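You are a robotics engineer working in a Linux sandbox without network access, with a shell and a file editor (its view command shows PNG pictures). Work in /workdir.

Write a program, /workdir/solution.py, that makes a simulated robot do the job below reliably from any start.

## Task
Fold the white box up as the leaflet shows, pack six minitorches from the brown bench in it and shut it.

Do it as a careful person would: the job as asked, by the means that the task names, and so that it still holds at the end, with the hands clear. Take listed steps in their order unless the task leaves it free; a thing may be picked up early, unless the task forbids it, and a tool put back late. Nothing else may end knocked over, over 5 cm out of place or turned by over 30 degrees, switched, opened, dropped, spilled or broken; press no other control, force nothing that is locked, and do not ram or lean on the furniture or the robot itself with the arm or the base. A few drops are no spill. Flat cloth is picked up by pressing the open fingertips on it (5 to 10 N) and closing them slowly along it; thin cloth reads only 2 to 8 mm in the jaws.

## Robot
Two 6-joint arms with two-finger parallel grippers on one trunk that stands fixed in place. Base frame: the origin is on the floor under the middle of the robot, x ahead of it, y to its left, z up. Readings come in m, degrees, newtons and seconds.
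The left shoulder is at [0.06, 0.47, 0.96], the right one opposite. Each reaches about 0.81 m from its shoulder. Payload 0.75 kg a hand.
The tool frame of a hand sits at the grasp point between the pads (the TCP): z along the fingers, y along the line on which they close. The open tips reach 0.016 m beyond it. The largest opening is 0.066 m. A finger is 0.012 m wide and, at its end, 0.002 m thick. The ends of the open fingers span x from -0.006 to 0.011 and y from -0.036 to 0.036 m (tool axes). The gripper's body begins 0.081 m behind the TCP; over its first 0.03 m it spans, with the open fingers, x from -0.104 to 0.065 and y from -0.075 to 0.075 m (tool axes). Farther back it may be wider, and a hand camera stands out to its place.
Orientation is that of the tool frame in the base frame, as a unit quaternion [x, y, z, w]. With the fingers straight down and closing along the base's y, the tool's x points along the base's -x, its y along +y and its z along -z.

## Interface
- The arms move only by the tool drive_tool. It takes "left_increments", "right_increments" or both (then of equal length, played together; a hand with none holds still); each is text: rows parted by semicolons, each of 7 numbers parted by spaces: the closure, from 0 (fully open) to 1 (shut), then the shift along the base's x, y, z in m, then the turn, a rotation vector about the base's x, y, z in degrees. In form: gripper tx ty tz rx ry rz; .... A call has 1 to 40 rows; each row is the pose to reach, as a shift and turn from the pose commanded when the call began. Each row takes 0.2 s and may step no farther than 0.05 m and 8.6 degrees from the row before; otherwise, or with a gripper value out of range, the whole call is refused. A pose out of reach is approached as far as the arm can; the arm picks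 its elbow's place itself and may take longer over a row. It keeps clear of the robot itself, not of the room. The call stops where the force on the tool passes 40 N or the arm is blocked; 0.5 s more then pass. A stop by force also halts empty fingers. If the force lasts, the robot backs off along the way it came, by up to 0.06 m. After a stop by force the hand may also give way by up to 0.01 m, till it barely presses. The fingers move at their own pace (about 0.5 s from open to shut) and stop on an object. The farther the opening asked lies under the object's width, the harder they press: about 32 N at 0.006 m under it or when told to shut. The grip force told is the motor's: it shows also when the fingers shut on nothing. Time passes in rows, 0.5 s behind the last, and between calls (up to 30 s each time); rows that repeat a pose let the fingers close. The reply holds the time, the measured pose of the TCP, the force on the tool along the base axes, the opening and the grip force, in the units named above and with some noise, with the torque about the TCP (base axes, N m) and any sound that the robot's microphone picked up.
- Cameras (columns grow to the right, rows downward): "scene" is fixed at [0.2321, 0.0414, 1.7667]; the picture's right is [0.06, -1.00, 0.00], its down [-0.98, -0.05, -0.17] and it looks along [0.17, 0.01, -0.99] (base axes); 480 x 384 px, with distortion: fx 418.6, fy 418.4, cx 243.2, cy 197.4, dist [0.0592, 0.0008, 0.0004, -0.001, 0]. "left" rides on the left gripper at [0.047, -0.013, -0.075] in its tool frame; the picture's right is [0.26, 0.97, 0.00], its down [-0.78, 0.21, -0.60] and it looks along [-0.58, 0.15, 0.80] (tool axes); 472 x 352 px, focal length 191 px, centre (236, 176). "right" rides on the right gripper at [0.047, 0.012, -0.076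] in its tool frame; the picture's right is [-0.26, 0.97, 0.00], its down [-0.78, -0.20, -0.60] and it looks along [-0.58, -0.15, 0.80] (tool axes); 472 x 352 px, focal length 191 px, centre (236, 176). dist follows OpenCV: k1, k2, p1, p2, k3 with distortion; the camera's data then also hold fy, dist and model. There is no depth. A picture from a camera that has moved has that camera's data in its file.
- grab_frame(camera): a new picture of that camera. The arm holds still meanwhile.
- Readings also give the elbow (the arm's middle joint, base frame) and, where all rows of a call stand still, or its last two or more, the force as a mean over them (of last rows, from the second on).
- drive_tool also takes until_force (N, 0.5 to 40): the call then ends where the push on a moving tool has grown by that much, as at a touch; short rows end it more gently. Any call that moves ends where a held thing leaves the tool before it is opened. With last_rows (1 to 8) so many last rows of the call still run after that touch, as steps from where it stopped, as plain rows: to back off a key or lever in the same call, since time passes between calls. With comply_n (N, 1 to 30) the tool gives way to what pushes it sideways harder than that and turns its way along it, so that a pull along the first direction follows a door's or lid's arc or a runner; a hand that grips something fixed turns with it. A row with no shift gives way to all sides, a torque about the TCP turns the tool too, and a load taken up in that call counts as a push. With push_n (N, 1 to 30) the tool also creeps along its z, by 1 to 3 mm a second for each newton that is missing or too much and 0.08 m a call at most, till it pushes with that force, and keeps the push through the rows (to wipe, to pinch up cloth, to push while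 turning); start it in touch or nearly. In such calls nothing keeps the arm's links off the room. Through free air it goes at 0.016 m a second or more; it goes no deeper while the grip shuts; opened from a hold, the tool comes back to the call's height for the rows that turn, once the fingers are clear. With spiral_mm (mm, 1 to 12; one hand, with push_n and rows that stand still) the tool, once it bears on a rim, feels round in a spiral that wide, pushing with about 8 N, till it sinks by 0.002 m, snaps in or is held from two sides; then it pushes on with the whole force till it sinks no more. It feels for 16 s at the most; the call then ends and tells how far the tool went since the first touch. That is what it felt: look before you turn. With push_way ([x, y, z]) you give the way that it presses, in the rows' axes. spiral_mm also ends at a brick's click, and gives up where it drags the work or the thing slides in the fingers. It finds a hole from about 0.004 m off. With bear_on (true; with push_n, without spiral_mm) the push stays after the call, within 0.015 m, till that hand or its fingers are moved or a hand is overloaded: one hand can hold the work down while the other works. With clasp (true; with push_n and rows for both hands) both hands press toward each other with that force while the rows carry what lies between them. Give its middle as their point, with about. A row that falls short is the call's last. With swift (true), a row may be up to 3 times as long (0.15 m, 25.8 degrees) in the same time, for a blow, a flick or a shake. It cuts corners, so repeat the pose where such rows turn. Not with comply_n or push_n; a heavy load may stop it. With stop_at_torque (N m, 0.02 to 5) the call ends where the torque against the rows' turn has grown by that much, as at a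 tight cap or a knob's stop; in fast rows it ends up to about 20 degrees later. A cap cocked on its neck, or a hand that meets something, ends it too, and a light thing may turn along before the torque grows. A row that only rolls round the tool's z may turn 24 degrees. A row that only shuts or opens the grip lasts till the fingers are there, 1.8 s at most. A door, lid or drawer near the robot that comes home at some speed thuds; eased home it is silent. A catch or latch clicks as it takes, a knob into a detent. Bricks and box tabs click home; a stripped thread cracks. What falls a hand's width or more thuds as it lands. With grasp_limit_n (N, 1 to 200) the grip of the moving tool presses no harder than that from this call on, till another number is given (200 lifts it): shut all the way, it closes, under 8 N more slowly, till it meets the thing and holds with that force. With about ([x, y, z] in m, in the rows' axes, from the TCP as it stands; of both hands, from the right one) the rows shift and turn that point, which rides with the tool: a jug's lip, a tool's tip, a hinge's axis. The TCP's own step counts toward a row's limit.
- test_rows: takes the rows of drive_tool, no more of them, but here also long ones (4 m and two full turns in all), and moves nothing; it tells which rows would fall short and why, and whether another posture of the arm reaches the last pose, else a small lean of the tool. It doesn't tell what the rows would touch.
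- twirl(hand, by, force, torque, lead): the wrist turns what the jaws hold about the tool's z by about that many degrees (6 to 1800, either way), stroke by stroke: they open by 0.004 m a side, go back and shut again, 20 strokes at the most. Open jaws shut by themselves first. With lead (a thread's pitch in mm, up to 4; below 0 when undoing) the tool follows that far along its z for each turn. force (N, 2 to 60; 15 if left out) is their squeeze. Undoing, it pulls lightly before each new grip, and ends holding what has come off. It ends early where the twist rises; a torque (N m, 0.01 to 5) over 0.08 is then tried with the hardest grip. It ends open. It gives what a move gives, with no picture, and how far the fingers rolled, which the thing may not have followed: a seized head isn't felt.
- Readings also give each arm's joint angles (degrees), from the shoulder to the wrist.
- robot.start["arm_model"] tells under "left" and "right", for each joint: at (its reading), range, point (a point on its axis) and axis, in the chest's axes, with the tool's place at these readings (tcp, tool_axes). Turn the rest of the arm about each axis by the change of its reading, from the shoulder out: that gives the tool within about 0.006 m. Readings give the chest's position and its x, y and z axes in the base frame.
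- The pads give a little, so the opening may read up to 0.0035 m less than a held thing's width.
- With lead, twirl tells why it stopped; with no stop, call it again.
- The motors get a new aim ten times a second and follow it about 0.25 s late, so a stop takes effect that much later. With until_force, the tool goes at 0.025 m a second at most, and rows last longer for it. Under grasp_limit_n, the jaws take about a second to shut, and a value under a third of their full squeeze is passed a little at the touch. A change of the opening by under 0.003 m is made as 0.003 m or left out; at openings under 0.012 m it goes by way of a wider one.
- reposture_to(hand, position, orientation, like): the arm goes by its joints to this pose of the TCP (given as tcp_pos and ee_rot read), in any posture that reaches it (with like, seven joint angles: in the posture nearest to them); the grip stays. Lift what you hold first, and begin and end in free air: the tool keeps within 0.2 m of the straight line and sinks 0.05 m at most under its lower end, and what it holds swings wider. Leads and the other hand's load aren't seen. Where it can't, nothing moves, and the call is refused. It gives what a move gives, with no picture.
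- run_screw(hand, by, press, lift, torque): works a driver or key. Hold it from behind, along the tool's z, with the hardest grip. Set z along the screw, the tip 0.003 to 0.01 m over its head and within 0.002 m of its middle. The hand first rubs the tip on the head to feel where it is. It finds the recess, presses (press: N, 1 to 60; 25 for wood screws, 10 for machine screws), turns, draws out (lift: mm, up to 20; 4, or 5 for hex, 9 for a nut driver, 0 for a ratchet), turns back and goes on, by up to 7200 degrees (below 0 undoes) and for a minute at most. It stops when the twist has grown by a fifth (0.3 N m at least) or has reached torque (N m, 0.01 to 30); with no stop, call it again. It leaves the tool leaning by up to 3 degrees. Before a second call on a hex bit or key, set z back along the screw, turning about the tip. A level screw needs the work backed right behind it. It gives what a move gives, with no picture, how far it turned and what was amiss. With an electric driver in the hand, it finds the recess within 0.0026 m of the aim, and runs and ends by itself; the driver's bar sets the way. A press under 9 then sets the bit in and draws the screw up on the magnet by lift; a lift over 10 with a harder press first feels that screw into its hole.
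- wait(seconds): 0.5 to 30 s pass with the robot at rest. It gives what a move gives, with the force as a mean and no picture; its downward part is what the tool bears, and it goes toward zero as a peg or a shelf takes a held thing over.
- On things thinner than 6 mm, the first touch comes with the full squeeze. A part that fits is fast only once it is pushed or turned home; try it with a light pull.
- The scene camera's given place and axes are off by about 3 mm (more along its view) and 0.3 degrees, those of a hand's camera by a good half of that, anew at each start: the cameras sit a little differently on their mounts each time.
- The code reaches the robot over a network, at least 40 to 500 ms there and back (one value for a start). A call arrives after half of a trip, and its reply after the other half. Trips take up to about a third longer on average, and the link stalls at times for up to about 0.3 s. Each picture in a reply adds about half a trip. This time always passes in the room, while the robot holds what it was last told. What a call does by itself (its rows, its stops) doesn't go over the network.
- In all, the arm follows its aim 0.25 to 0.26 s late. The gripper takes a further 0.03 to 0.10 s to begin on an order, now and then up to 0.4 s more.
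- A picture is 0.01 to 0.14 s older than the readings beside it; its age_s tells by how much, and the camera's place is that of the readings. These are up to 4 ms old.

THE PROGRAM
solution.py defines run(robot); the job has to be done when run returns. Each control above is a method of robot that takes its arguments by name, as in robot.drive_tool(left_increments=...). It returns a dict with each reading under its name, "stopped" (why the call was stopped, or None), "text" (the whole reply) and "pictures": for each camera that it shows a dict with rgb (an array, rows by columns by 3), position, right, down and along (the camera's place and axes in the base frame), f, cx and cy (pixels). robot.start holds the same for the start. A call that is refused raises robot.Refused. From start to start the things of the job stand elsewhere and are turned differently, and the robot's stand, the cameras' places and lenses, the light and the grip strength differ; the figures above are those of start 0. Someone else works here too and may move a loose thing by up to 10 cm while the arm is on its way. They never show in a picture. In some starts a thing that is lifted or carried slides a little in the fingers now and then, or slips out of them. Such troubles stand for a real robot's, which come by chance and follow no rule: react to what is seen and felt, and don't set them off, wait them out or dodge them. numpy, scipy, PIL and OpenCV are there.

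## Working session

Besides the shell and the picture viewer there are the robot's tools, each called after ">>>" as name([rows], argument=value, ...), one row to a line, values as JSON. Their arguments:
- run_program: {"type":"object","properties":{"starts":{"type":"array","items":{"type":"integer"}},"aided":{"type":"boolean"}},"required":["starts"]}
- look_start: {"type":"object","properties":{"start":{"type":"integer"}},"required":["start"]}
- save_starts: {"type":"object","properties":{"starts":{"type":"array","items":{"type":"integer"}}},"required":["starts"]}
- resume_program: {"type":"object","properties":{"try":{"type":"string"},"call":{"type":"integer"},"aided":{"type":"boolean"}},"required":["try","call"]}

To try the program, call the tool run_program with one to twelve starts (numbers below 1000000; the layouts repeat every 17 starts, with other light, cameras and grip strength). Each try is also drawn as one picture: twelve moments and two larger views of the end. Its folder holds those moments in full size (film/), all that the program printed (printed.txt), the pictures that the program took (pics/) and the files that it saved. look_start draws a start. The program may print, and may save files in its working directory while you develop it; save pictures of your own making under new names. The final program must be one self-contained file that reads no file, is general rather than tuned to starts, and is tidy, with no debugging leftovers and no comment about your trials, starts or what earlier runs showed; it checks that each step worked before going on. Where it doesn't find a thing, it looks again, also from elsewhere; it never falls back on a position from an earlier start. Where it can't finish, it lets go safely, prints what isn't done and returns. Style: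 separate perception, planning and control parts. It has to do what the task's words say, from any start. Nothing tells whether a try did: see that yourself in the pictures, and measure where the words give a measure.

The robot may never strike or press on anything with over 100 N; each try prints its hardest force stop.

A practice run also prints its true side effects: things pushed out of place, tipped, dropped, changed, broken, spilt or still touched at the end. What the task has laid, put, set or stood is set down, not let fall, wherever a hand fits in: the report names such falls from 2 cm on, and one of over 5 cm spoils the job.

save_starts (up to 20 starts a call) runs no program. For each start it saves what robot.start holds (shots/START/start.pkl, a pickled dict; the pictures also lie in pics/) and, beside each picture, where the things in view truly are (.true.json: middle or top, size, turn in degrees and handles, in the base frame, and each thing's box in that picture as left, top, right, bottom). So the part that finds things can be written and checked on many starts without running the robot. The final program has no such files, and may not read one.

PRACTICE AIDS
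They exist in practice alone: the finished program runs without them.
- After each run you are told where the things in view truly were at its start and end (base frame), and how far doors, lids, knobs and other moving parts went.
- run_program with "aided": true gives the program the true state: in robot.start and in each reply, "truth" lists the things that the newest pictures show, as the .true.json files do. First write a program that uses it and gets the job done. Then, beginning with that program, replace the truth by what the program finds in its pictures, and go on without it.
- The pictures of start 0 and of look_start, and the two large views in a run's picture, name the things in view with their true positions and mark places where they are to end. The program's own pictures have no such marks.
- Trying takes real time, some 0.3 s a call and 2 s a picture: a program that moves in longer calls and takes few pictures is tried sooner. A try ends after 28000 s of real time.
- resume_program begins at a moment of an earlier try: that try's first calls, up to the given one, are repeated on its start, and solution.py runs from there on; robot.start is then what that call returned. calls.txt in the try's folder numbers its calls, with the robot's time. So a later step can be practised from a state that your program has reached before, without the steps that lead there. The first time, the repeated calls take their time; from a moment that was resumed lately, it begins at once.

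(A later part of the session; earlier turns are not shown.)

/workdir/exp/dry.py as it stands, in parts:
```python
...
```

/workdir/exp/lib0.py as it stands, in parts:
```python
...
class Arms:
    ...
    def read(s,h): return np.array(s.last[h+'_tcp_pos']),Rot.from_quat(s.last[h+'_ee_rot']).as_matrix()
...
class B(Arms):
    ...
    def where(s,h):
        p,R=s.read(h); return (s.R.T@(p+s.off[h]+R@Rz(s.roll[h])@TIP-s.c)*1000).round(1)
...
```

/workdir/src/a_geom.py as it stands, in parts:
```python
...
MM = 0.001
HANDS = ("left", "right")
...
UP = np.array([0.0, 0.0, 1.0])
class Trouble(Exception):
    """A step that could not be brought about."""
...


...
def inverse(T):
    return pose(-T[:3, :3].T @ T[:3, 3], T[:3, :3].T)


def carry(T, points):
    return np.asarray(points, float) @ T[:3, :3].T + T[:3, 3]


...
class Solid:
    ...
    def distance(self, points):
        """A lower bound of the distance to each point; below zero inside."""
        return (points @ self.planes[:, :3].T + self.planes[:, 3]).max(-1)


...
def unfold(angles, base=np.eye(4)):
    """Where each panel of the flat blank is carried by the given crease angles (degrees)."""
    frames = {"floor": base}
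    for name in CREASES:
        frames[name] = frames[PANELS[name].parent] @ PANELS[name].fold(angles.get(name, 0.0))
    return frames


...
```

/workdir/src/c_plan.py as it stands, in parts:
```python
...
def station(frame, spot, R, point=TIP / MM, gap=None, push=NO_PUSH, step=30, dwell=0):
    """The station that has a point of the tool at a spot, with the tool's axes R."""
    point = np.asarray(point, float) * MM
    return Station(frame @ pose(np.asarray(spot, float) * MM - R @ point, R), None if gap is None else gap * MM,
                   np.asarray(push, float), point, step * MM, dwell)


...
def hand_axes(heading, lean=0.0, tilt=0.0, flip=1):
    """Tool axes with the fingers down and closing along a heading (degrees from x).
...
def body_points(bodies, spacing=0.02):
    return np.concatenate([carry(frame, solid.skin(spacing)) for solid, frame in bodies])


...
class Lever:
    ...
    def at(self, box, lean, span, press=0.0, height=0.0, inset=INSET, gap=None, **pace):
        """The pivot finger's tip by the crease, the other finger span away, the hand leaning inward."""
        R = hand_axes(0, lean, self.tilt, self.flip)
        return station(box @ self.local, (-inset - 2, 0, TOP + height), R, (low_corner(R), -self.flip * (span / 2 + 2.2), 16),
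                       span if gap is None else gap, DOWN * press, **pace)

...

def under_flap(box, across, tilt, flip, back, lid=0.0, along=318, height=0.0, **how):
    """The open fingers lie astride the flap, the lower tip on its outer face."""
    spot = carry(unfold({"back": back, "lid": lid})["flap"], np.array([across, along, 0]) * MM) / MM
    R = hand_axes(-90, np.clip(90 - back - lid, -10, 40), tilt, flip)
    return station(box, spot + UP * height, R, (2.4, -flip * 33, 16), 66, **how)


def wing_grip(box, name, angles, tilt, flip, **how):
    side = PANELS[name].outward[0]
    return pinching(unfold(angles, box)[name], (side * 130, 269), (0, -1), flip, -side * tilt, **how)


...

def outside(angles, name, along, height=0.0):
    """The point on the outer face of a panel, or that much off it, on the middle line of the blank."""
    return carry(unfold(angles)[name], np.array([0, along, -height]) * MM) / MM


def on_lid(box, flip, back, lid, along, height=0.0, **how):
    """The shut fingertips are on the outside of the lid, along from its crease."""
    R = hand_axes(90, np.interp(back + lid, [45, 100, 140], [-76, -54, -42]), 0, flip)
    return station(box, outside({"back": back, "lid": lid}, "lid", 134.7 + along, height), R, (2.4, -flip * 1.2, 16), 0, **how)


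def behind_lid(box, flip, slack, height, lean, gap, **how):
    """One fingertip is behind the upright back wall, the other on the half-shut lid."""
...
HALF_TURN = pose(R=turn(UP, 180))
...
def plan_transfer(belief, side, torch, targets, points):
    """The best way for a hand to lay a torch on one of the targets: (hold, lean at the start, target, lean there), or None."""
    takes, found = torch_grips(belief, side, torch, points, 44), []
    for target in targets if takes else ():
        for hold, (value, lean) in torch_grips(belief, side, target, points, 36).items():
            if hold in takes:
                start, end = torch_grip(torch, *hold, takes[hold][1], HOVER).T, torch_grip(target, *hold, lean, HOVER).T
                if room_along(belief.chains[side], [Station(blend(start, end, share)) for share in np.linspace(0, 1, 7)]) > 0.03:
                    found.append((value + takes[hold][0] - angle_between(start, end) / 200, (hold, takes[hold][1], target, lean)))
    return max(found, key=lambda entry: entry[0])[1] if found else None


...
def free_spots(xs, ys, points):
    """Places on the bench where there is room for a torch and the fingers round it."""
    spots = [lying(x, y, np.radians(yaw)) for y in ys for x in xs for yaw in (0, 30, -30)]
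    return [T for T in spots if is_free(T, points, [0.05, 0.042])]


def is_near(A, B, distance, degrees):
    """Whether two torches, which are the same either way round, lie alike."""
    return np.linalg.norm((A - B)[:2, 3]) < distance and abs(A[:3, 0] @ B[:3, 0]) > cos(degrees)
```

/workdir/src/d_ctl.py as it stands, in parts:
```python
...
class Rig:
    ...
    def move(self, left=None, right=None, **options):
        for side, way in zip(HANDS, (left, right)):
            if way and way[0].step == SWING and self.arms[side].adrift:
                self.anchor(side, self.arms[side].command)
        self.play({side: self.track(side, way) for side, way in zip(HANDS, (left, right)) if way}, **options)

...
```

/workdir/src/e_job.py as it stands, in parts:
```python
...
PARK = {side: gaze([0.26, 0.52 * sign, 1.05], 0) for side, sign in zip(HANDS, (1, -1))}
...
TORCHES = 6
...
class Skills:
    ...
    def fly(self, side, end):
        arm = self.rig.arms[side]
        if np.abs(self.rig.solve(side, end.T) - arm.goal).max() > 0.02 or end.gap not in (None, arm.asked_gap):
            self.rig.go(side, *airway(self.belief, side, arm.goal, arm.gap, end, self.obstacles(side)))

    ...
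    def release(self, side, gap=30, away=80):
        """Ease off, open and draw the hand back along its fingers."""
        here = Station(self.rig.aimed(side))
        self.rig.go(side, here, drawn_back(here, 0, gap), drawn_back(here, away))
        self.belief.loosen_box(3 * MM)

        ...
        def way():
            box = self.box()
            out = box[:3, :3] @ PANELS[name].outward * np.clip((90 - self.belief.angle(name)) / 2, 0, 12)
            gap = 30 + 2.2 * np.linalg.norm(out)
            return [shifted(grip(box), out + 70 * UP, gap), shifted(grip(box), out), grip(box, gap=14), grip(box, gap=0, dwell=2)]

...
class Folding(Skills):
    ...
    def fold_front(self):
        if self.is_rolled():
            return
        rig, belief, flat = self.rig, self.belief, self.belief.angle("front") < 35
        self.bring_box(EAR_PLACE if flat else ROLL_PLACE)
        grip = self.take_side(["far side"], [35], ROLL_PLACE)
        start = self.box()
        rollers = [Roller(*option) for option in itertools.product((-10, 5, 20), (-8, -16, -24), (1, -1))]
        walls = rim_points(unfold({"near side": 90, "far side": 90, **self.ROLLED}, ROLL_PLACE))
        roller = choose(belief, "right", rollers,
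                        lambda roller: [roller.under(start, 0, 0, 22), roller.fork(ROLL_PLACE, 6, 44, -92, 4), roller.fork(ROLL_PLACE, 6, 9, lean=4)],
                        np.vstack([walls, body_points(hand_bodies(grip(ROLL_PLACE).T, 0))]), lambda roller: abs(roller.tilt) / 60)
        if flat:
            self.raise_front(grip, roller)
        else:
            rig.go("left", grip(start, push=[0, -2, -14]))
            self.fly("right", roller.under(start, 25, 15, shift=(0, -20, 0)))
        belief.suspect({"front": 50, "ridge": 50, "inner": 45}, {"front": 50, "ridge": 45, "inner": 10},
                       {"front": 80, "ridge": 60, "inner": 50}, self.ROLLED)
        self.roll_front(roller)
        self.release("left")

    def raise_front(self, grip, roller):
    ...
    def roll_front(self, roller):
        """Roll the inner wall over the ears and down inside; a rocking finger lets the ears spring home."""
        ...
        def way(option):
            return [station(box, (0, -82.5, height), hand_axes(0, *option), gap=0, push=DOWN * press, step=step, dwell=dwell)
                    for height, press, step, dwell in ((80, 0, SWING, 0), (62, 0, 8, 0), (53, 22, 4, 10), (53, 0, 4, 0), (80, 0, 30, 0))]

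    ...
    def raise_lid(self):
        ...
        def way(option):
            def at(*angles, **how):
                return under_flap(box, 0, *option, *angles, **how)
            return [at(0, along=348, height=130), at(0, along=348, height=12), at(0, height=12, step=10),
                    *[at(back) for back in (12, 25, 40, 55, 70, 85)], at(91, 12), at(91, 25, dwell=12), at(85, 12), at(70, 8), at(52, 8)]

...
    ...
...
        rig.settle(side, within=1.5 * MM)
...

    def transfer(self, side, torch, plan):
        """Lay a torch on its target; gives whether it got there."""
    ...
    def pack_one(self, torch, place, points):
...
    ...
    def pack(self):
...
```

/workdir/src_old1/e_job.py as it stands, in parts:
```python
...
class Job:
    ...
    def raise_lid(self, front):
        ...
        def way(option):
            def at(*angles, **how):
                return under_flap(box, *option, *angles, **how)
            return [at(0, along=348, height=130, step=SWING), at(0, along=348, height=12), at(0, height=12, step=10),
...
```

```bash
        belief.place_box(ROLL_PLACE, 4 * MM)
        self.release("right")

    def fold_wing(self, name):
        self.bend(name, 3 if name == "far wing" else -11, lambda box, angles, option, **how: wing_grip(box, name, angles, *option, **how),
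                  list(itertools.product((24, 29), (1, -1))), lambda option: abs(option[0] - 29) / 20, 163)

    def fold_flap(self):
        self.bend("flap", 0, lambda box, angles, option, **how: flap_grip(box, angles, *option, **how),
                  list(itertools.product((0, 10, 20), (1, -1))), lambda option: option[0] / 40, 125)


class Packing(Skills):
    """Moves the torches: out of the way of the folding, and into the box."""

    def is_inside(self, torch):
        return (np.abs(carry(inverse(self.box()), torch[:3, 3])[:2]) < [0.1, 0.083]).all()

    def torches_in(self, view):
        found = find_torches(view, self.belief.camera(view, self.rig.q()))
        return [(T, whole) for T, whole in found if np.linalg.norm(T[:2, 3] - [0.4, 0]) < 0.5]

    def loose_torches(self, count):
        """The torches on the bench, from one lookout after another till so many show whole."""
        best = []
        for lookout in TORCH_LOOKOUTS:
            found = [(T, whole) for T, whole in self.torches_in(self.view_from(*lookout)) if not self.is_inside(T)]
            best = max(best, found, key=lambda found: sum(1 + whole for _, whole in found))
            if sum(whole for _, whole in best) >= count:
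                break
        return [T for T, _ in best]

    def packed_torches(self):
        view = self.survey()
        if view.name != "left":
            view = self.view_from(*BOX_LOOKOUTS[0])
        return [pose([0, 0, CARD]) @ T for T, _ in self.torches_in(view) if self.is_inside(T)]

    def pick(self, side, torch, hold, lean):
        """Grip a torch; gives where it lay, or None if the hand is empty and clear again."""
        rig = self.rig
        hover = torch_grip(torch, *hold, lean, HOVER, gap=66)
        self.fly(side, hover)
        near = [(not whole, k, T) for k, (T, whole) in enumerate(self.torches_in(rig.picture(side))) if is_near(T, torch, 0.025, 20)]
        if not near:
            print("! not seen")  #dev
            return None
        seen = lying(*min(near)[2][:2, 3], heading(min(near)[2]), torch[2, 3])
        torch = min((seen, seen @ HALF_TURN), key=lambda T: angle_between(T, torch))
        rig.go(side, torch_grip(torch, *hold, lean, 24, gap=44))
        rig.settle(side, within=1.5 * MM)
        rig.go(side, torch_grip(torch, *hold, lean, step=10), torch_grip(torch, *hold, lean, gap=0, dwell=1), grasp_limit_n=200)
        self.tell("gripped %s %s %s" % (hold, lean, min(near)[0]))  #dev
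        if 0.014 < rig.arms[side].gap < 0.034:
            return torch
        rig.go(side, torch_grip(torch, *hold, lean, gap=44), hover)
        return None

    def lay(self, side, target, hold, lean):
        rig, gap = self.rig, self.rig.arms[side].gap / MM + 9
        rig.settle(side, within=1.5 * MM)
        rig.go(side, torch_grip(target, *hold, lean, 8, step=15), torch_grip(target, *hold, lean, -1, step=4, dwell=1),
               torch_grip(target, *hold, lean, -1, gap=gap, dwell=2))
        self.tell("laid")  #dev
        rig.go(side, torch_grip(target, *hold, lean, HOVER + 15, step=15))

    def transfer(self, side, torch, plan):
        """Lay a torch on its target; gives whether it got there."""
        rig, (hold, lean, target, last_lean), box = self.rig, plan, self.box()
        torch = self.pick(side, torch, hold, lean)
        if torch is None:
            return False
        height = 64 if self.is_inside(target) else 27
        try:
            rig.go(side, torch_grip(torch, *hold, lean, height, step=15), torch_grip(target, *hold, last_lean, height, step=25), unbroken=True)
            self.tell("carried")  #dev
            if rig.arms[side].gap < 0.012:
                rig.go(side, drawn_back(Station(rig.tool(side)), 60))
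                return False
            if self.is_inside(target):
                self.sight(side)
                target = self.box() @ inverse(box) @ target
            rig.go(side, torch_grip(target, *hold, last_lean, height))
        except rig.troubles:
            if rig.arms[side].gap > 0.012:
                rig.go(side, torch_grip(torch, *hold, lean, height, step=25))
                self.lay(side, torch, hold, lean)
            raise
        self.lay(side, target, hold, last_lean)
        return True

    def points_without(self, torch, torches):
        return np.vstack([rim_points(self.belief.frames()), torch_points([T for T in torches if T is not torch])])

    def in_the_way(self, torches):
        """The torches that lie where the box is folded."""
        return [T for T in torches if (carry(T, TORCH.corners)[:, :2] * [-1, 1] > [-0.5, ROLL_PLACE[1, 3] - 0.126]).all(1).any()]

    def make_room(self):
        for _ in range(TORCHES + TRIES):
            torches = self.loose_torches(TORCHES)
            if not self.in_the_way(torches):
                return
            torch = self.in_the_way(torches)[0]
            points = self.points_without(torch, torches)
            spots = free_spots(np.arange(0.31, 0.58, 0.02), np.arange(-0.06, -0.21, -0.02), points)
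            spots.sort(key=lambda T: np.linalg.norm((T - torch)[:2, 3]))
            plans = ((side, plan_transfer(self.belief, side, torch, [T, T @ HALF_TURN], points)) for T in spots[:30:3] for side in HANDS[::-1])
            side, plan = next((entry for entry in plans if entry[1]), (None, None))
            if not plan:
                raise Trouble("a torch lies in the way and cannot be put aside")
            self.fly(other_hand(side), PARK[other_hand(side)])
            self.transfer(side, torch, plan)
        raise Trouble("a torch still lies in the way")

    def pack_one(self, torch, place, points):
        """Take a torch toward a place in the box, by way of the bench's middle if no one hand reaches both.

        Gives False if there is no way.
        """
        both = [place, place @ HALF_TURN]
        for side in HANDS:
            plan = plan_transfer(self.belief, side, torch, both, points)
            if plan:
                self.fly(other_hand(side), PARK[other_hand(side)])
                self.transfer(side, torch, plan)
                return True
        for spot in free_spots((0.33, 0.37, 0.29, 0.41), (-0.02, -0.05, 0.0, -0.08), points)[:12]:
            first = plan_transfer(self.belief, "right", torch, [spot, spot @ HALF_TURN], points)
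            second = first and plan_transfer(self.belief, "left", spot, both, points)
            if second:
                self.fly("left", PARK["left"])
                if self.transfer("right", torch, first):
                    self.fly("right", PARK["right"])
                    self.transfer("left", spot, second)
                return True
        return False

    def pack(self):
        """Fill the places from the back; a torch that has come to lie askew in the box is laid again."""
        relays = 0
        for _ in range(3 * TORCHES):
            self.bring_box(ROLL_PLACE)
            packed = self.packed_torches()
            places = [self.box() @ place for place in PLACES]
            askew = [T for T in packed if not any(is_near(T, place, 0.011, 14) for place in places) and relays < TRIES]
            loose = self.loose_torches(TORCHES - len(packed)) if len(packed) < TORCHES else []
            print("torches", [tuple(np.round([*carry(inverse(self.box()), T[:3, 3])[:2] * 1000, (np.degrees(heading(inverse(self.box()) @ T)) + 90) % 180 - 90]).astype(int).tolist()) for T in packed + loose])  #dev
            for torch in askew + sorted(loose, key=lambda T: np.linalg.norm((T - places[0])[:2, 3])):
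                taken = torch_points([T for T in packed if T is not torch])
                free = [place for place in places if is_free(place, taken, [0.038, 0.017])]
                free = free or sorted(places, key=lambda place: -min(np.linalg.norm((T - place)[:2, 3]) for T in packed if T is not torch))
                if self.pack_one(torch, free[0], self.points_without(torch, packed + loose)):
                    relays += self.is_inside(torch)
                    break
            else:
                if len(packed) >= TORCHES:
                    return
                raise Trouble("%d torches are packed, and no other is seen within reach" % len(packed))
        raise Trouble("the torches do not all stay in the box")


class Shutting(Skills):
    """The last step of the leaflet."""

    def is_shut(self):
        back, lid = self.belief.angle("back"), self.belief.angle("lid")
        return abs(back - 90) < 8 and abs(back + lid - 180) < 5

    def lay_lid_over(self):
        """While the right hand keeps the box in place, the left brings the lid half down and stays behind the back wall."""
        rig, belief = self.rig, self.belief

        def hook(flip):
            box = self.box()
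            return [horn(box, flip, -60, 30, 40), horn(box, flip, -15, 8, 40), horn(box, flip, 8, 6, 40, step=8),
                    horn(box, flip, 8, 0, 20, push=4 * DOWN, step=4, dwell=2)]

        def push(flip):
            box, first = self.box(), on_lid(self.box(), flip, 35, 7, 120, 30)
            return [shifted(first, [0, 30, 40], 0), first,
                    *[on_lid(box, flip, *at, step=12) for at in ((68, 11, 120), (88, 15, 110), (90, 30, 80), (90, 45, 54))],
                    behind_lid(box, flip, 12, 42, 42, 66), behind_lid(box, flip, 4, 40, 40, 64, step=4, push=2 * DOWN, dwell=2)]

        right = max((1, -1), key=lambda flip: room_along(belief.chains["right"], hook(flip)))
        left = max((1, -1), key=lambda flip: room_along(belief.chains["left"], push(flip)))
        self.fly("left", push(left)[0])
        rig.go("right", *self.approach("right", lambda: hook(right)))
        self.tell("horn")  #dev
        along = self.box()[:3, 1]
        belief.shift_box(along * np.clip(rig.error("right") @ along, -4 * MM, 4 * MM))
        box, stations = self.box(), push(left)
        belief.suspect({"back": 50, "lid": 45}, {"back": 88, "lid": 92}, {"back": 50, "lid": 25}, {"back": 37, "lid": 7},
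                       {"back": 85, "lid": 75}, {"back": 70, "lid": 45})
        rig.go("left", *stations[:-1])
        self.tell("up")  #dev
        rig.go("right", horn(box, right, 8, 0, 30), horn(box, right, -45, 5, 30, step=12), horn(box, right, -70, 50, 64))
        rig.go("left", stations[-1])
        self.tell("behind")  #dev
        return left, right

    def shut(self):
        """The right hand takes the lid's edge between two fingertips, bends the flap in behind the inner wall and presses."""
        if self.is_shut():
            return
        self.bring_box(ROLL_PLACE)
        rig, (left, flip) = self.rig, self.lay_lid_over()
        box = self.box()
        along, first = box[:3, 1], near_edge(box, flip, 45, 30, 64, step=15)
        rig.go("right", shifted(first, [0, -45, 35]), first,
               *[near_edge(box, flip, lid, lean, 64, step=8) for lid, lean in ((55, 26), (65, 22), (73, 19))])
        self.tell("low")  #dev
        rig.go("right", round_edge(box, flip, 73, 69, 22, step=5), round_edge(box, flip, 74, 90, 22, step=4, push=1.5 * along),
               round_edge(box, flip, 75, 112, 21, step=4, push=3 * along, dwell=2))
        self.tell("pushed")  #dev
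        rig.go("right", round_edge(box, flip, 80, 112, 17, step=4, push=3 * along + DOWN, dwell=2))
        self.tell("in")  #dev
        rig.go("right", near_edge(box, flip, 80, 20, 28, step=4, push=DOWN), near_edge(box, flip, 81, 12, 52, step=4, push=DOWN, dwell=1),
               near_edge(box, flip, 90, 12, 52, 14, step=3), near_edge(box, flip, 90, 12, 52, 14, push=5 * DOWN, dwell=4))
        self.tell("pressed")  #dev
        rig.go("left", behind_lid(box, left, 30, 70, 40, 66), behind_lid(box, left, 110, 130, 40, 66))
        rig.go("right", near_edge(box, flip, 90, 12, 52, 14), near_edge(box, flip, 90, 12, 52, 14, 40, step=3),
               shifted(near_edge(box, flip, 90, 30, 66), [0, -70, 60]))
        self.belief.loosen_box(4 * MM)


def steps_of(rig):
    """The steps of the job in their order: what it is, how it is done, and how it shows to be done."""
    folding, packing, shutting = Folding(rig), Packing(rig), Shutting(rig)

    def folded(name, least):
        return lambda: rig.belief.angle(name) > least

    make_room = ("make room for the box", packing.make_room, lambda: True)
    return [make_room, ("fold up the side walls", folding.fold_sides, lambda: not folding.flat_sides()),
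            *[("fold in the " + name, functools.partial(folding.fold_ear, name), folded(name, 60))
              for name in ("far back ear", "far front ear", "near back ear", "near front ear")],
            make_room, ("fold up the front wall and roll it", folding.fold_front, folding.is_rolled),
            ("raise the back wall and the lid", folding.raise_lid, folded("back", 27)),
            *[("fold in the " + name, functools.partial(folding.fold_wing, name), folded(name, 78)) for name in ("far wing", "near wing")],
            ("fold in the flap", folding.fold_flap, folded("flap", 55)),
            ("pack six torches", packing.pack, lambda: True), ("shut the box", shutting.shut, shutting.is_shut)]


def run(robot):
    rig = Rig(robot)
    skills, steps = Skills(rig), steps_of(rig)
    try:
        skills.begin()
        while steps:
            skills.carry_out(*steps[0])
            del steps[0]
        print("The box is folded, packed and shut.")
    except rig.troubles as trouble:
        print("Giving up: %s. Not done: %s." % (trouble, "; ".join(step[0] for step in steps)))
        skills.back_off()
    for side in HANDS:
        try:
            skills.fly(side, PARK[side])
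        except rig.troubles as trouble:
            print("The %s hand is not parked: %s." % (side, trouble))
EOF
python3 - <<'EOF'
p='/workdir/src/e_job.py'; s=open(p).read()
s=s.replace("other = HANDS[1 - HANDS.index(side)]","other = other_hand(side)")
open(p,'w').write(s)
p='/workdir/src/a_geom.py'; s=open(p).read()
s=s.replace('''    """A step that could not be brought about."""
''','''    """A step that could not be brought about."""


def other_hand(side):
    return HANDS[1 - HANDS.index(side)]
''')
open(p,'w').write(s)
p='/workdir/src/d_ctl.py'; s=open(p).read()
s=s.replace('''        self.lost_hold = False

''','''        self.troubles = (Trouble, robot.Refused)

''',1)
s=s.replace("first, self.lost_hold = 0, False","first = 0").replace("                self.lost_hold = True\n","")
open(p,'w').write(s)
p='/workdir/src/c_plan.py'; s=open(p).read()
s=s.replace('''def flap_grip(box, across, angles, tilt, flip, **how):
    return pinching(unfold(angles, box)["flap"], (across, 312), (0, -1), flip, tilt, **how)
''','''def flap_grip(box, angles, tilt, flip, **how):
    """The station that has the flap between the pads; the further it is bent, the lower the lid is drawn, for reach."""
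    drawn = {name: np.interp(angles["flap"], [70, 130], [angles[name], end]) for name, end in (("back", 35), ("lid", 0))}
    return pinching(unfold({**angles, **drawn}, box)["flap"], (0, 312), (0, -1), flip, tilt, **how)
''')
open(p,'w').write(s)
EOF
cat > exp/dev.py <<'EOF'

import pickle, time, builtins, traceback
np.set_printoptions(precision=1,suppress=True,linewidth=200)
NAMES={'left side':'near side','right side':'far side','left back ear':'near back ear','left front ear':'near front ear','right back ear':'far back ear','right front ear':'far front ear','back wall':'back','front wall':'front','wall top':'ridge','inner wall':'inner','lid':'lid','lid flap':'flap','left lid wing':'near wing','right lid wing':'far wing'}
def print(*a,**k):
    with open('trace.txt','a') as f: builtins.print(*a,file=f)
    if a and str(a[0]).startswith(('TROUBLE','!','A mishap','Not yet','Giving','The ')): builtins.print(*a)
def short(n): return ''.join(w[0] for w in n.split()).upper() if ' ' in n else n
class Rec:
    def __init__(s,robot):
        s.base=0; s.r=robot; s.start=robot.start; s.log=[('start',{},robot.start)]; s.Refused=robot.Refused; s.truth={}; s.tbox=None; s.fresh=set(); s.t=0; s.eat(robot.start)
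    def eat(s,r):
        s.t=r.get('time_s',s.t)
        if 'truth' in r: s.fresh=set()
        for t in r.get('truth',[]):
            if t['name']=='white box': s.tbox=t
            elif t['name'].startswith('white box') and 'now' in t: s.truth[NAMES[t['name'][10:]]]=t['now']; s.fresh.add(NAMES[t['name'][10:]])
    def __getattr__(s,n):
        f=getattr(s.r,n)
        def g(**k):
            r=f(**k); s.log.append((n,k,r)); s.eat(r)
            odd=[l for l in r.get('text','').split('\n') if l and not l.startswith(('left_','right_','chest','time','left j','right j','stops so far','truth'))]
            if odd and n!='grab_frame': print('   #%d SAYS'%s.ncalls(),[o[:110] for o in odd])
            return r
        return g
    def note(s,*a): s.log.append(('note',{},a))
    def ncalls(s): return s.base+sum(1 for l in s.log if l[0] not in('note','start'))
    def save(s):
        for l in s.log:
            if l[0]!='note' and 'pictures' in l[2]:
                for p in l[2]['pictures'].values(): p['rgb']=np.asarray(p['rgb'],np.uint8)
        pickle.dump(s.log,open('log.pkl','wb'))
def truebox(r):
    b=r.tbox
    return '%d %d %d y%d t%d'%(*np.round(np.array(b['centre'])*1000),b['yaw'],b['tilt']) if b else ''
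def tell(job,tag):
    rig=job.rig; r=rig.robot; Bi=inverse(rig.belief.box()); o=[]
    for h in HANDS:
        p=carry(Bi@rig.tool(h),TIP)*1000
        if p[2]<250 and abs(p[1])<400: o.append('%s%s e%s g%.1f/%.0f F%.0f'%(h[0],np.round(p).astype(int),np.round(Bi[:3,:3]@rig.error(h)*1000).astype(int),rig.arms[h].gap*1000,rig.squeeze(h),rig.force(h)[2]))
    print('#%d %.0fs'%(r.ncalls(),r.t),tag,*o,'|',truebox(r),' '.join('%s%.0f'%(short(n),a) for n,a in r.truth.items() if abs(a)>2 and n in r.fresh))
Skills.tell=tell
REC=[None]
_observe=Belief.observe
def observe(B,view,q,gaps):
    r=REC[0]
    if r is None: return _observe(B,view,q,gaps)
    r.note('belief',view.name,{k:(v.copy() if hasattr(v,'copy') else v) for k,v in B.__dict__.items() if k!='chains'},q,gaps,r.ncalls(),dict(r.truth),r.tbox)
    ok=_observe(B,view,q,gaps); b=B.x[:3]; t=r.tbox
    err='d(%.0f %.0f %.0f)'%(*(b[:2]-t['centre'][:2])*1000,np.degrees(b[2])-t['yaw']) if t else '(%.0f %.0f %.0f)'%(*b[:2]*1000,np.degrees(b[2]))
    print('  see#%d'%r.ncalls(),view.name,'ok' if ok else 'BAD','%.2f x%.0f'%B.last[:2],B.last[2] if len(B.last[2])>1 else '',err,' '.join('%s%.0f%s'%(short(n),a,'/%.0f'%r.truth[n] if n in r.fresh else '') for n,a in B.angles().items() if abs(a)>2 and B.doubt(n)>0.1))
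    return ok
Belief.observe=observe
def mark(rig,name):
    r=rig.robot
    blob=pickle.dumps((rig.__dict__|{'robot':None,'troubles':None,'reply':{k:v for k,v in rig.reply.items() if k not in('pictures','truth')},'arms':{h:a.__dict__|{'chain':a.chain.__dict__} for h,a in rig.arms.items()},'belief':{k:v for k,v in rig.belief.__dict__.items() if k!='chains'}},r.ncalls(),r.truth,r.tbox))
    open('mark_%s.pkl'%name,'wb').write(blob); print('MARK',name,r.ncalls())
def restore(robot):
    import base64
    d,robot.base,robot.truth,robot.tbox=pickle.loads(base64.b64decode(STATE))
    def make(c,d): o=c.__new__(c); o.__dict__.update(d); return o
    arms={h:make(Arm,a|{'chain':make(Chain,a['chain'])}) for h,a in d['arms'].items()}
    return make(Rig,d|{'robot':robot,'troubles':(Trouble,robot.Refused),'arms':arms,'belief':make(Belief,d['belief']|{'chains':{h:a.chain for h,a in arms.items()}})})
def steps(robot,first=0,last=99):
    rig=restore(robot) if STATE else Rig(robot); skills=Skills(rig)
    if not STATE: skills.begin()
    for k,step in list(enumerate(steps_of(rig)))[first:last]:
        mark(rig,str(k)); print('STEP',k,step[0],'%.0fs'%robot.t); skills.carry_out(*step)
    mark(rig,'end')
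    for side in HANDS: skills.fly(side,PARK[side])
    print('The end')
def run(robot):
    r=REC[0]=Rec(robot)
    try: main(r)
    except Trouble as e: print('TROUBLE',e)
    except Exception: print('TROUBLE',traceback.format_exc()[-900:])
    finally: r.save()
EOF
cat > mk.sh <<'EOF'
#!/bin/sh
# mk.sh first last [run-prefix]  (steps first..last-1; from that run's mark) ; or mk.sh eN run mark
cd /workdir; cat src/[a-f]_*.py exp/dev.py > solution.py
case $1 in e*) cat exp/$1.py >> solution.py; R=$2; M=$3;; *) echo "def main(robot): steps(robot,$1,$2)" >> solution.py; R=$3; M=$1;; esac
if [ -n "$R" ]; then f=$(ls runs/$R*/mark_$M.pkl); echo "STATE='$(base64 -w0 $f)'" >> solution.py; grep "MARK $M " $(dirname $f)/trace.txt; echo $f; else echo "STATE=None" >> solution.py; fi
python3 -m py_compile solution.py
EOF
cat > exp/dry.py <<'EOF'
# dry run of the current solution.py with an ideal robot: python3 exp/dry.py [start] [-v]
import sys,builtins,pickle,json
exec(open('/workdir/solution.py').read())
K=int(sys.argv[1]) if len(sys.argv)>1 and sys.argv[1].isdigit() else 0; V='-v' in sys.argv
things=json.load(open(f'/workdir/shots/{K}/pics/000_scene.true.json'))['things']
TB=[t for t in things if t['name']=='white box'][0]
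TT=[lying(*t['centre'][:2],np.radians(t['yaw'])) for t in things if t['name']=='minitorch']
class Dry:
    Refused=type('Refused',(Exception,),{}); start=pickle.load(open(f'/workdir/shots/{K}/start.pkl','rb')); t=0
far=[0,None]; where=['']
def dry_play(self,tracks,**o):
    n=max(len(r) for r in tracks.values()); dry_play.rows+=n+3; self.reply=dict(self.reply); self.reply["text"]="click"; self.reply['left_grasp_force']=0
    worst=9
    for k in range(0,n,2):
        qs={h:(tracks[h][min(k,len(tracks[h])-1)][:2] if h in tracks else (self.arms[h].q,self.arms[h].gap)) for h in HANDS}
        b={h:arm_bodies(self.arms[h].chain,q,self.belief.tool(h,q),g) for h,(q,g) in qs.items()}
        worst=min(worst,clearance(b['left'][2:7],body_points(b['right'][:7])),clearance(b['right'][2:7],body_points(b['left'][:7])))
        P=body_points(b['left'][:6]+b['right'][:6]); P=P[(P[:,2]<BENCH+0.275)&(P[:,1]>-0.02)]
        if len(P): far[0]=max(far[0],(P[:,0]-0.36*(P[:,2]-BENCH)).max())
    if worst<0.012: builtins.print('   CLEARANCE %.0f'%(worst*1000),where[0],list(tracks))
    for side,rows in tracks.items():
        a=self.arms[side]; last=a.chain.tool(a.goal)
        for q,g,p,pt in rows:
            T=a.chain.tool(q)
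            if np.linalg.norm(T[:3,3]-last[:3,3])>0.047 or angle_between(T,last)>8.3 or np.abs(q-a.goal).max()>0.5: builtins.print('BIG STEP',where[0],side,np.degrees(q-a.goal))
            last=T; a.q=a.goal=q; a.asked_gap=g; a.gap=max(g,0.0023); a.push=p
        if V: builtins.print('  ',side,len(rows),'rows to',np.round(carry(self.tool(side),TIP)*1000),'q',np.degrees(a.q).round())
dry_play.rows=0
def anchor(s,side,T): s.arms[side].q=s.arms[side].chain.joints(T); s.arms[side].restart(T)
Rig.play=dry_play; Rig.error=lambda s,h: np.zeros(3); Rig.anchor=anchor
class FV:
    def __init__(s,n): s.name=n
Rig.picture=lambda s,c: FV(c)
def follow(B,*a):
    if len(B.states)>1:
        st=B.states[0]
        if list(st)[0] in SIDES: st={list(st)[0]:30}
        if st.get('lid')==45: st=B.states[1]
        B.expect(st,2)
    return True
Belief.follow=follow
def search(B,*a): B.place_box(lying(*TB['centre'][:2],np.radians(TB['yaw']))); return True
Belief.search=search
Packing.torches_in=lambda s,v: [(T.copy(),True) for T in TT]
_pick=Packing.pick; _lay=Packing.lay
def pick(s,side,torch,*a):
    _pick(s,side,torch,*a); k=min(range(len(TT)),key=lambda k:np.linalg.norm((TT[k]-torch)[:2,3])); del TT[k]; s.rig.go(side,torch_grip(torch,*a[0],a[1],gap=28)); return torch
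def lay(s,side,target,*a): _lay(s,side,target,*a); TT.append(lying(*target[:2,3],heading(target))); builtins.print('   laid',side,np.round(target[:2,3]*1000),a)
Packing.pick=pick; Packing.lay=lay
Skills.check_grip=lambda *a:None
def tell(j,t):
    where[0]=t
    if V: builtins.print(t)
Skills.tell=tell
def mark(rig,n): builtins.print('      far %.0f time %.0f'%(far[0]*1000,dry_play.rows*0.2)); far[0]=0
def print(*a):
    if a[0]!='torches': builtins.print(*a)
main(Dry())
EOF
./mk.sh 0 99 && time python3 exp/dry.py 3
```

```text
      far 194 time 12
STEP 0 make room for the box 0s
   laid right [ 310. -120.] ((0, 1), 0)
      far 385 time 42
STEP 1 fold up the side walls 0s
      far 567 time 124
STEP 2 fold in the far back ear 0s
      far 528 time 162
STEP 3 fold in the far front ear 0s
      far 529 time 198
STEP 4 fold in the near back ear 0s
      far 483 time 236
STEP 5 fold in the near front ear 0s
      far 503 time 272
STEP 6 make room for the box 0s
      far 194 time 278
STEP 7 fold up the front wall and roll it 0s
   CLEARANCE 4 slid ['right']
      far 533 time 352
STEP 8 raise the back wall and the lid 0s
   CLEARANCE 1 tipped ['left']
   CLEARANCE 8 up ['left']
      far 434 time 389
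STEP 9 fold in the far wing 0s
      far 506 time 437
STEP 10 fold in the near wing 0s
      far 371 time 483
STEP 11 fold in the flap 0s
      far 393 time 524
STEP 12 pack six torches 0s
   laid left [376. 164.] ((-15, -1), 0)
   laid left [294. 164.] ((-15, 1), 0)
   CLEARANCE 5 carried ['right']
   laid right [330. -20.] ((-44, 1), 0)
   laid left [376. 123.] ((0, -1), 7)
   laid left [294. 123.] ((-15, 1), 0)
   laid right [330. -20.] ((0, 1), 0)
   laid left [376.  82.] ((0, -1), 0)
   laid right [294.  82.] ((-15, 1), 0)
      far 598 time 758
STEP 13 shut the box 0s
      far 412 time 809
The end
real	0m7.767s
user	0m7.828s
sys	0m0.068s
```

```bash
cd /workdir && python3 exp/dry.py 3 -v | grep -B3 -A3 CLEARANCE | head -60; for k in 0 5 9 11 12 13; do echo "== $k"; python3 exp/dry.py $k | grep -v "^STEP\|laid\|far " | tr '\n' ';'; echo; done
```

```text
   right 18 rows to [335.  38. 802.] q [ 67.  51.  58. -16.  66. -17.]
   right 19 rows to [335.  38. 820.] q [ 67.  49.  57. -16.  68. -18.]
   left 9 rows to [436. 155. 834.] q [ 40.  34.  81.   0.  65. 130.]
   CLEARANCE 4 slid ['right']
   right 27 rows to [ 258. -520. 1034.] q [-14. -29. 119.   0.  90. -14.]
   left 15 rows to [ 288.  200. 1014.] q [50. -1. 97.  0. 84. 50.]
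      far 533 time 352
--
   left 8 rows to [335. 413. 773.] q [-14.  27. 125.  40.  60. -49.]
   left 2 rows to [335. 408. 809.] q [-13.  21. 125.  39.  65. -44.]
   right 4 rows to [325.  37. 754.] q [ 66.  55.  58. -10.  63.  70.]
   CLEARANCE 1 tipped ['left']
   left 31 rows to [335.  94. 949.] q [ 52.  36.  56.   3. 103.  53.]
up
   CLEARANCE 8 up ['left']
   left 12 rows to [ 350.  335. 1013.] q [  5.  -3. 106.  30.  88.  -2.]
   right 8 rows to [311.  37. 833.] q [ 67.  47.  57. -10.  72.  70.]
   right 26 rows to [ 258. -520. 1034.] q [-14. -29. 119.   0.  90. -14.]
--
   right 13 rows to [334. -20. 776.] q [ 74.  43.  90. -59.  51. 115.]
carried
   right 1 rows to [334. -20. 776.] q [ 74.  43.  90. -59.  51. 115.]
   CLEARANCE 5 carried ['right']
   right 9 rows to [334. -20. 748.] q [ 74.  47.  89. -62.  50. 119.]
laid
   right 5 rows to [334. -20. 819.] q [ 74.  38.  90. -56.  54. 110.]
== 0
   CLEARANCE 4 slid ['right'];   CLEARANCE 1 tipped ['left'];   CLEARANCE 8 up ['left'];The end;
== 5
   CLEARANCE 4 slid ['right'];   CLEARANCE 1 tipped ['left'];   CLEARANCE 8 up ['left'];The end;
== 9
   CLEARANCE 4 slid ['right'];   CLEARANCE 1 tipped ['left'];   CLEARANCE 8 up ['left'];The end;
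== 11
   CLEARANCE 4 slid ['right'];   CLEARANCE 1 tipped ['left'];   CLEARANCE 8 up ['left'];The end;
== 12
   CLEARANCE 4 slid ['right'];   CLEARANCE 1 tipped ['left'];   CLEARANCE 8 up ['left'];The end;
== 13
   CLEARANCE 4 slid ['right'];   CLEARANCE 1 tipped ['left'];   CLEARANCE 8 up ['left'];The end;
```

```bash
cd /workdir && python3 - <<'EOF'
p='/workdir/src/e_job.py'; s=open(p).read()
s=s.replace("at(91, 12), at(91, 25, dwell=12), at(85, 12)","at(91, 10), at(91, 18, dwell=12), at(85, 10)")
s=s.replace('''        self.roll_front(roller)
        self.release("left")''','''        self.roll_front(roller)
        self.fly("right", PARK["right"])
        self.release("left")''')
a=s.index('            plans = ((side, plan_transfer'); b=s.index('        raise Trouble("a torch still lies')
s=s[:a]+'''            if not self.move(torch, spots[:24:2], points):
                raise Trouble("a torch lies in the way and cannot be put aside")
'''+s[b:]
a=s.index('    def pack_one('); b=s.index('    def pack(self)')
s=s[:a]+'''    def pack_one(self, torch, place, points):
        """Take a torch to a place in the box or, if no one hand reaches both, to the bench's middle; gives False if there is no way."""
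        if self.move(torch, [place], points):
            return True
        spots = free_spots((0.37, 0.33, 0.41, 0.3), (-0.02, -0.05, 0.0, -0.08), points)
        relays = (T for T in spots if not is_near(T, torch, 0.02, 20) and plan_transfer(self.belief, "left", T, [place], points))
        return self.move(torch, list(itertools.islice(relays, 8)), points)

'''+s[b:]
a=s.index('    def points_without')
s=s[:a]+'''    def move(self, torch, targets, points):
        """Try to lay a torch on the best of some targets; gives False if neither hand has a way to."""
        for side in HANDS:
            plan = plan_transfer(self.belief, side, torch, targets, points)
            if plan:
                self.fly(other_hand(side), PARK[other_hand(side)])
                self.transfer(side, torch, plan)
                return True
        return False

'''+s[a:]
s=s.replace('''        """Lay a torch on its target; gives whether it got there."""''','''        """Take up a torch and lay it on its target; where the way is barred, it is put back."""''')
s=s.replace('''        if torch is None:
            return False
''','''        if torch is None:
            return
''').replace('''60))
                return False
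''','''60))
                return
''').replace('''        self.lay(side, target, hold, last_lean)
        return True
''','''        self.lay(side, target, hold, last_lean)
''')
s=s.replace("range(3 * TORCHES)","range(4 * TORCHES)")
open(p,'w').write(s)
p='/workdir/src/c_plan.py'; s=open(p).read()
s=s.replace("    for target in targets if takes else ():\n","    for target in [T @ turned for T in targets for turned in (np.eye(4), HALF_TURN) if takes]:\n")
open(p,'w').write(s)
EOF
./mk.sh 0 99 && time python3 exp/dry.py 3 | grep -v "^STEP\|far "
```

```text
   laid left [ 310. -120.] ((-15, 1), -7)
   CLEARANCE 1 tipped ['left']
   laid left [376. 164.] ((-15, -1), 0)
   laid left [294. 164.] ((-15, 1), 0)
   laid right [370. -50.] ((-44, 1), 7)
   laid left [376. 123.] ((0, -1), 7)
   laid left [294. 123.] ((-15, 1), 0)
   laid right [370. -50.] ((0, 1), 0)
   laid left [376.  82.] ((0, -1), 0)
   laid right [294.  82.] ((-15, 1), 0)
The end
real	0m14.399s
user	0m14.563s
sys	0m0.032s
```

```bash
cd /workdir && python3 - <<'EOF'
p='/workdir/src/e_job.py'; s=open(p).read()
s=s.replace('''        for side in HANDS:
            plan = plan_transfer(self.belief, side, torch, targets, points)
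''','''        for side in HANDS if any(map(self.is_inside, targets)) else HANDS[::-1]:
            plan = plan_transfer(self.belief, side, torch, targets, points)
''')
open(p,'w').write(s)
p='/workdir/exp/dry.py'; s=open(p).read()
s=s.replace("        P=body_points(b['left'][:6]","""        if '-c' in sys.argv:
            for i in range(7):
                for j in range(7):
                    d=max(b[A][m][0].distance(carry(inverse(b[A][m][1]),body_points([b[C][o_]],0.004))).min() for A,m,C,o_ in (('left',i,'right',j),('right',j,'left',i)))
                    if d<0.012: builtins.print('     pair',where[0],k,i,j,round(d*1000))
        P=body_points(b['left'][:6]""")
open(p,'w').write(s)
EOF
./mk.sh 0 9 && python3 exp/dry.py 0 -c | grep -v "^STEP\|far "
```

```text
     pair tipped 18 1 3 1
     pair tipped 18 1 6 4
     pair tipped 20 1 3 1
     pair tipped 20 1 6 4
     pair tipped 22 1 3 1
     pair tipped 22 1 6 4
     pair tipped 24 1 3 1
     pair tipped 24 1 6 4
     pair tipped 26 1 3 1
     pair tipped 26 1 6 4
     pair tipped 28 1 3 1
     pair tipped 28 1 6 4
   CLEARANCE 1 tipped ['left']
The end
```

```bash
cd /workdir && python3 - <<'EOF'
p='/workdir/src/c_plan.py'; s=open(p).read()
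a=s.index('def under_flap'); b=s.index('def wing_grip')
s=s[:a]+'''def outside(angles, name, along, height=0.0):
    """The point on the outer face of a panel, or that much off it, on the middle line of the blank."""
    return carry(unfold(angles)[name], np.array([0, along, -height]) * MM) / MM


def under_flap(box, tilt, flip, back, lid=0.0, along=318, height=0.0, **how):
    """The open fingers lie astride the flap, the lower tip on its outer face."""
    R, gap = hand_axes(-90, np.clip(90 - back - lid, -10, 40), tilt, flip), np.interp(back, [55, 85], [66, 30])
    return station(box, outside({"back": back, "lid": lid}, "flap", along) + UP * height, R, (2.4, -flip * gap / 2, 16), gap, **how)


'''+s[b:]
a=s.rindex('def outside('); b=s.index('def on_lid(')
s=s[:a]+s[b:]
open(p,'w').write(s)
p='/workdir/src/e_job.py'; s=open(p).read()
s=s.replace("under_flap(box, 0, *option","under_flap(box, *option")
open(p,'w').write(s)
EOF
./mk.sh 0 9 && python3 exp/dry.py 0 -c | grep -v "^STEP\|far "; ./mk.sh 0 99
```

```text
The end
```

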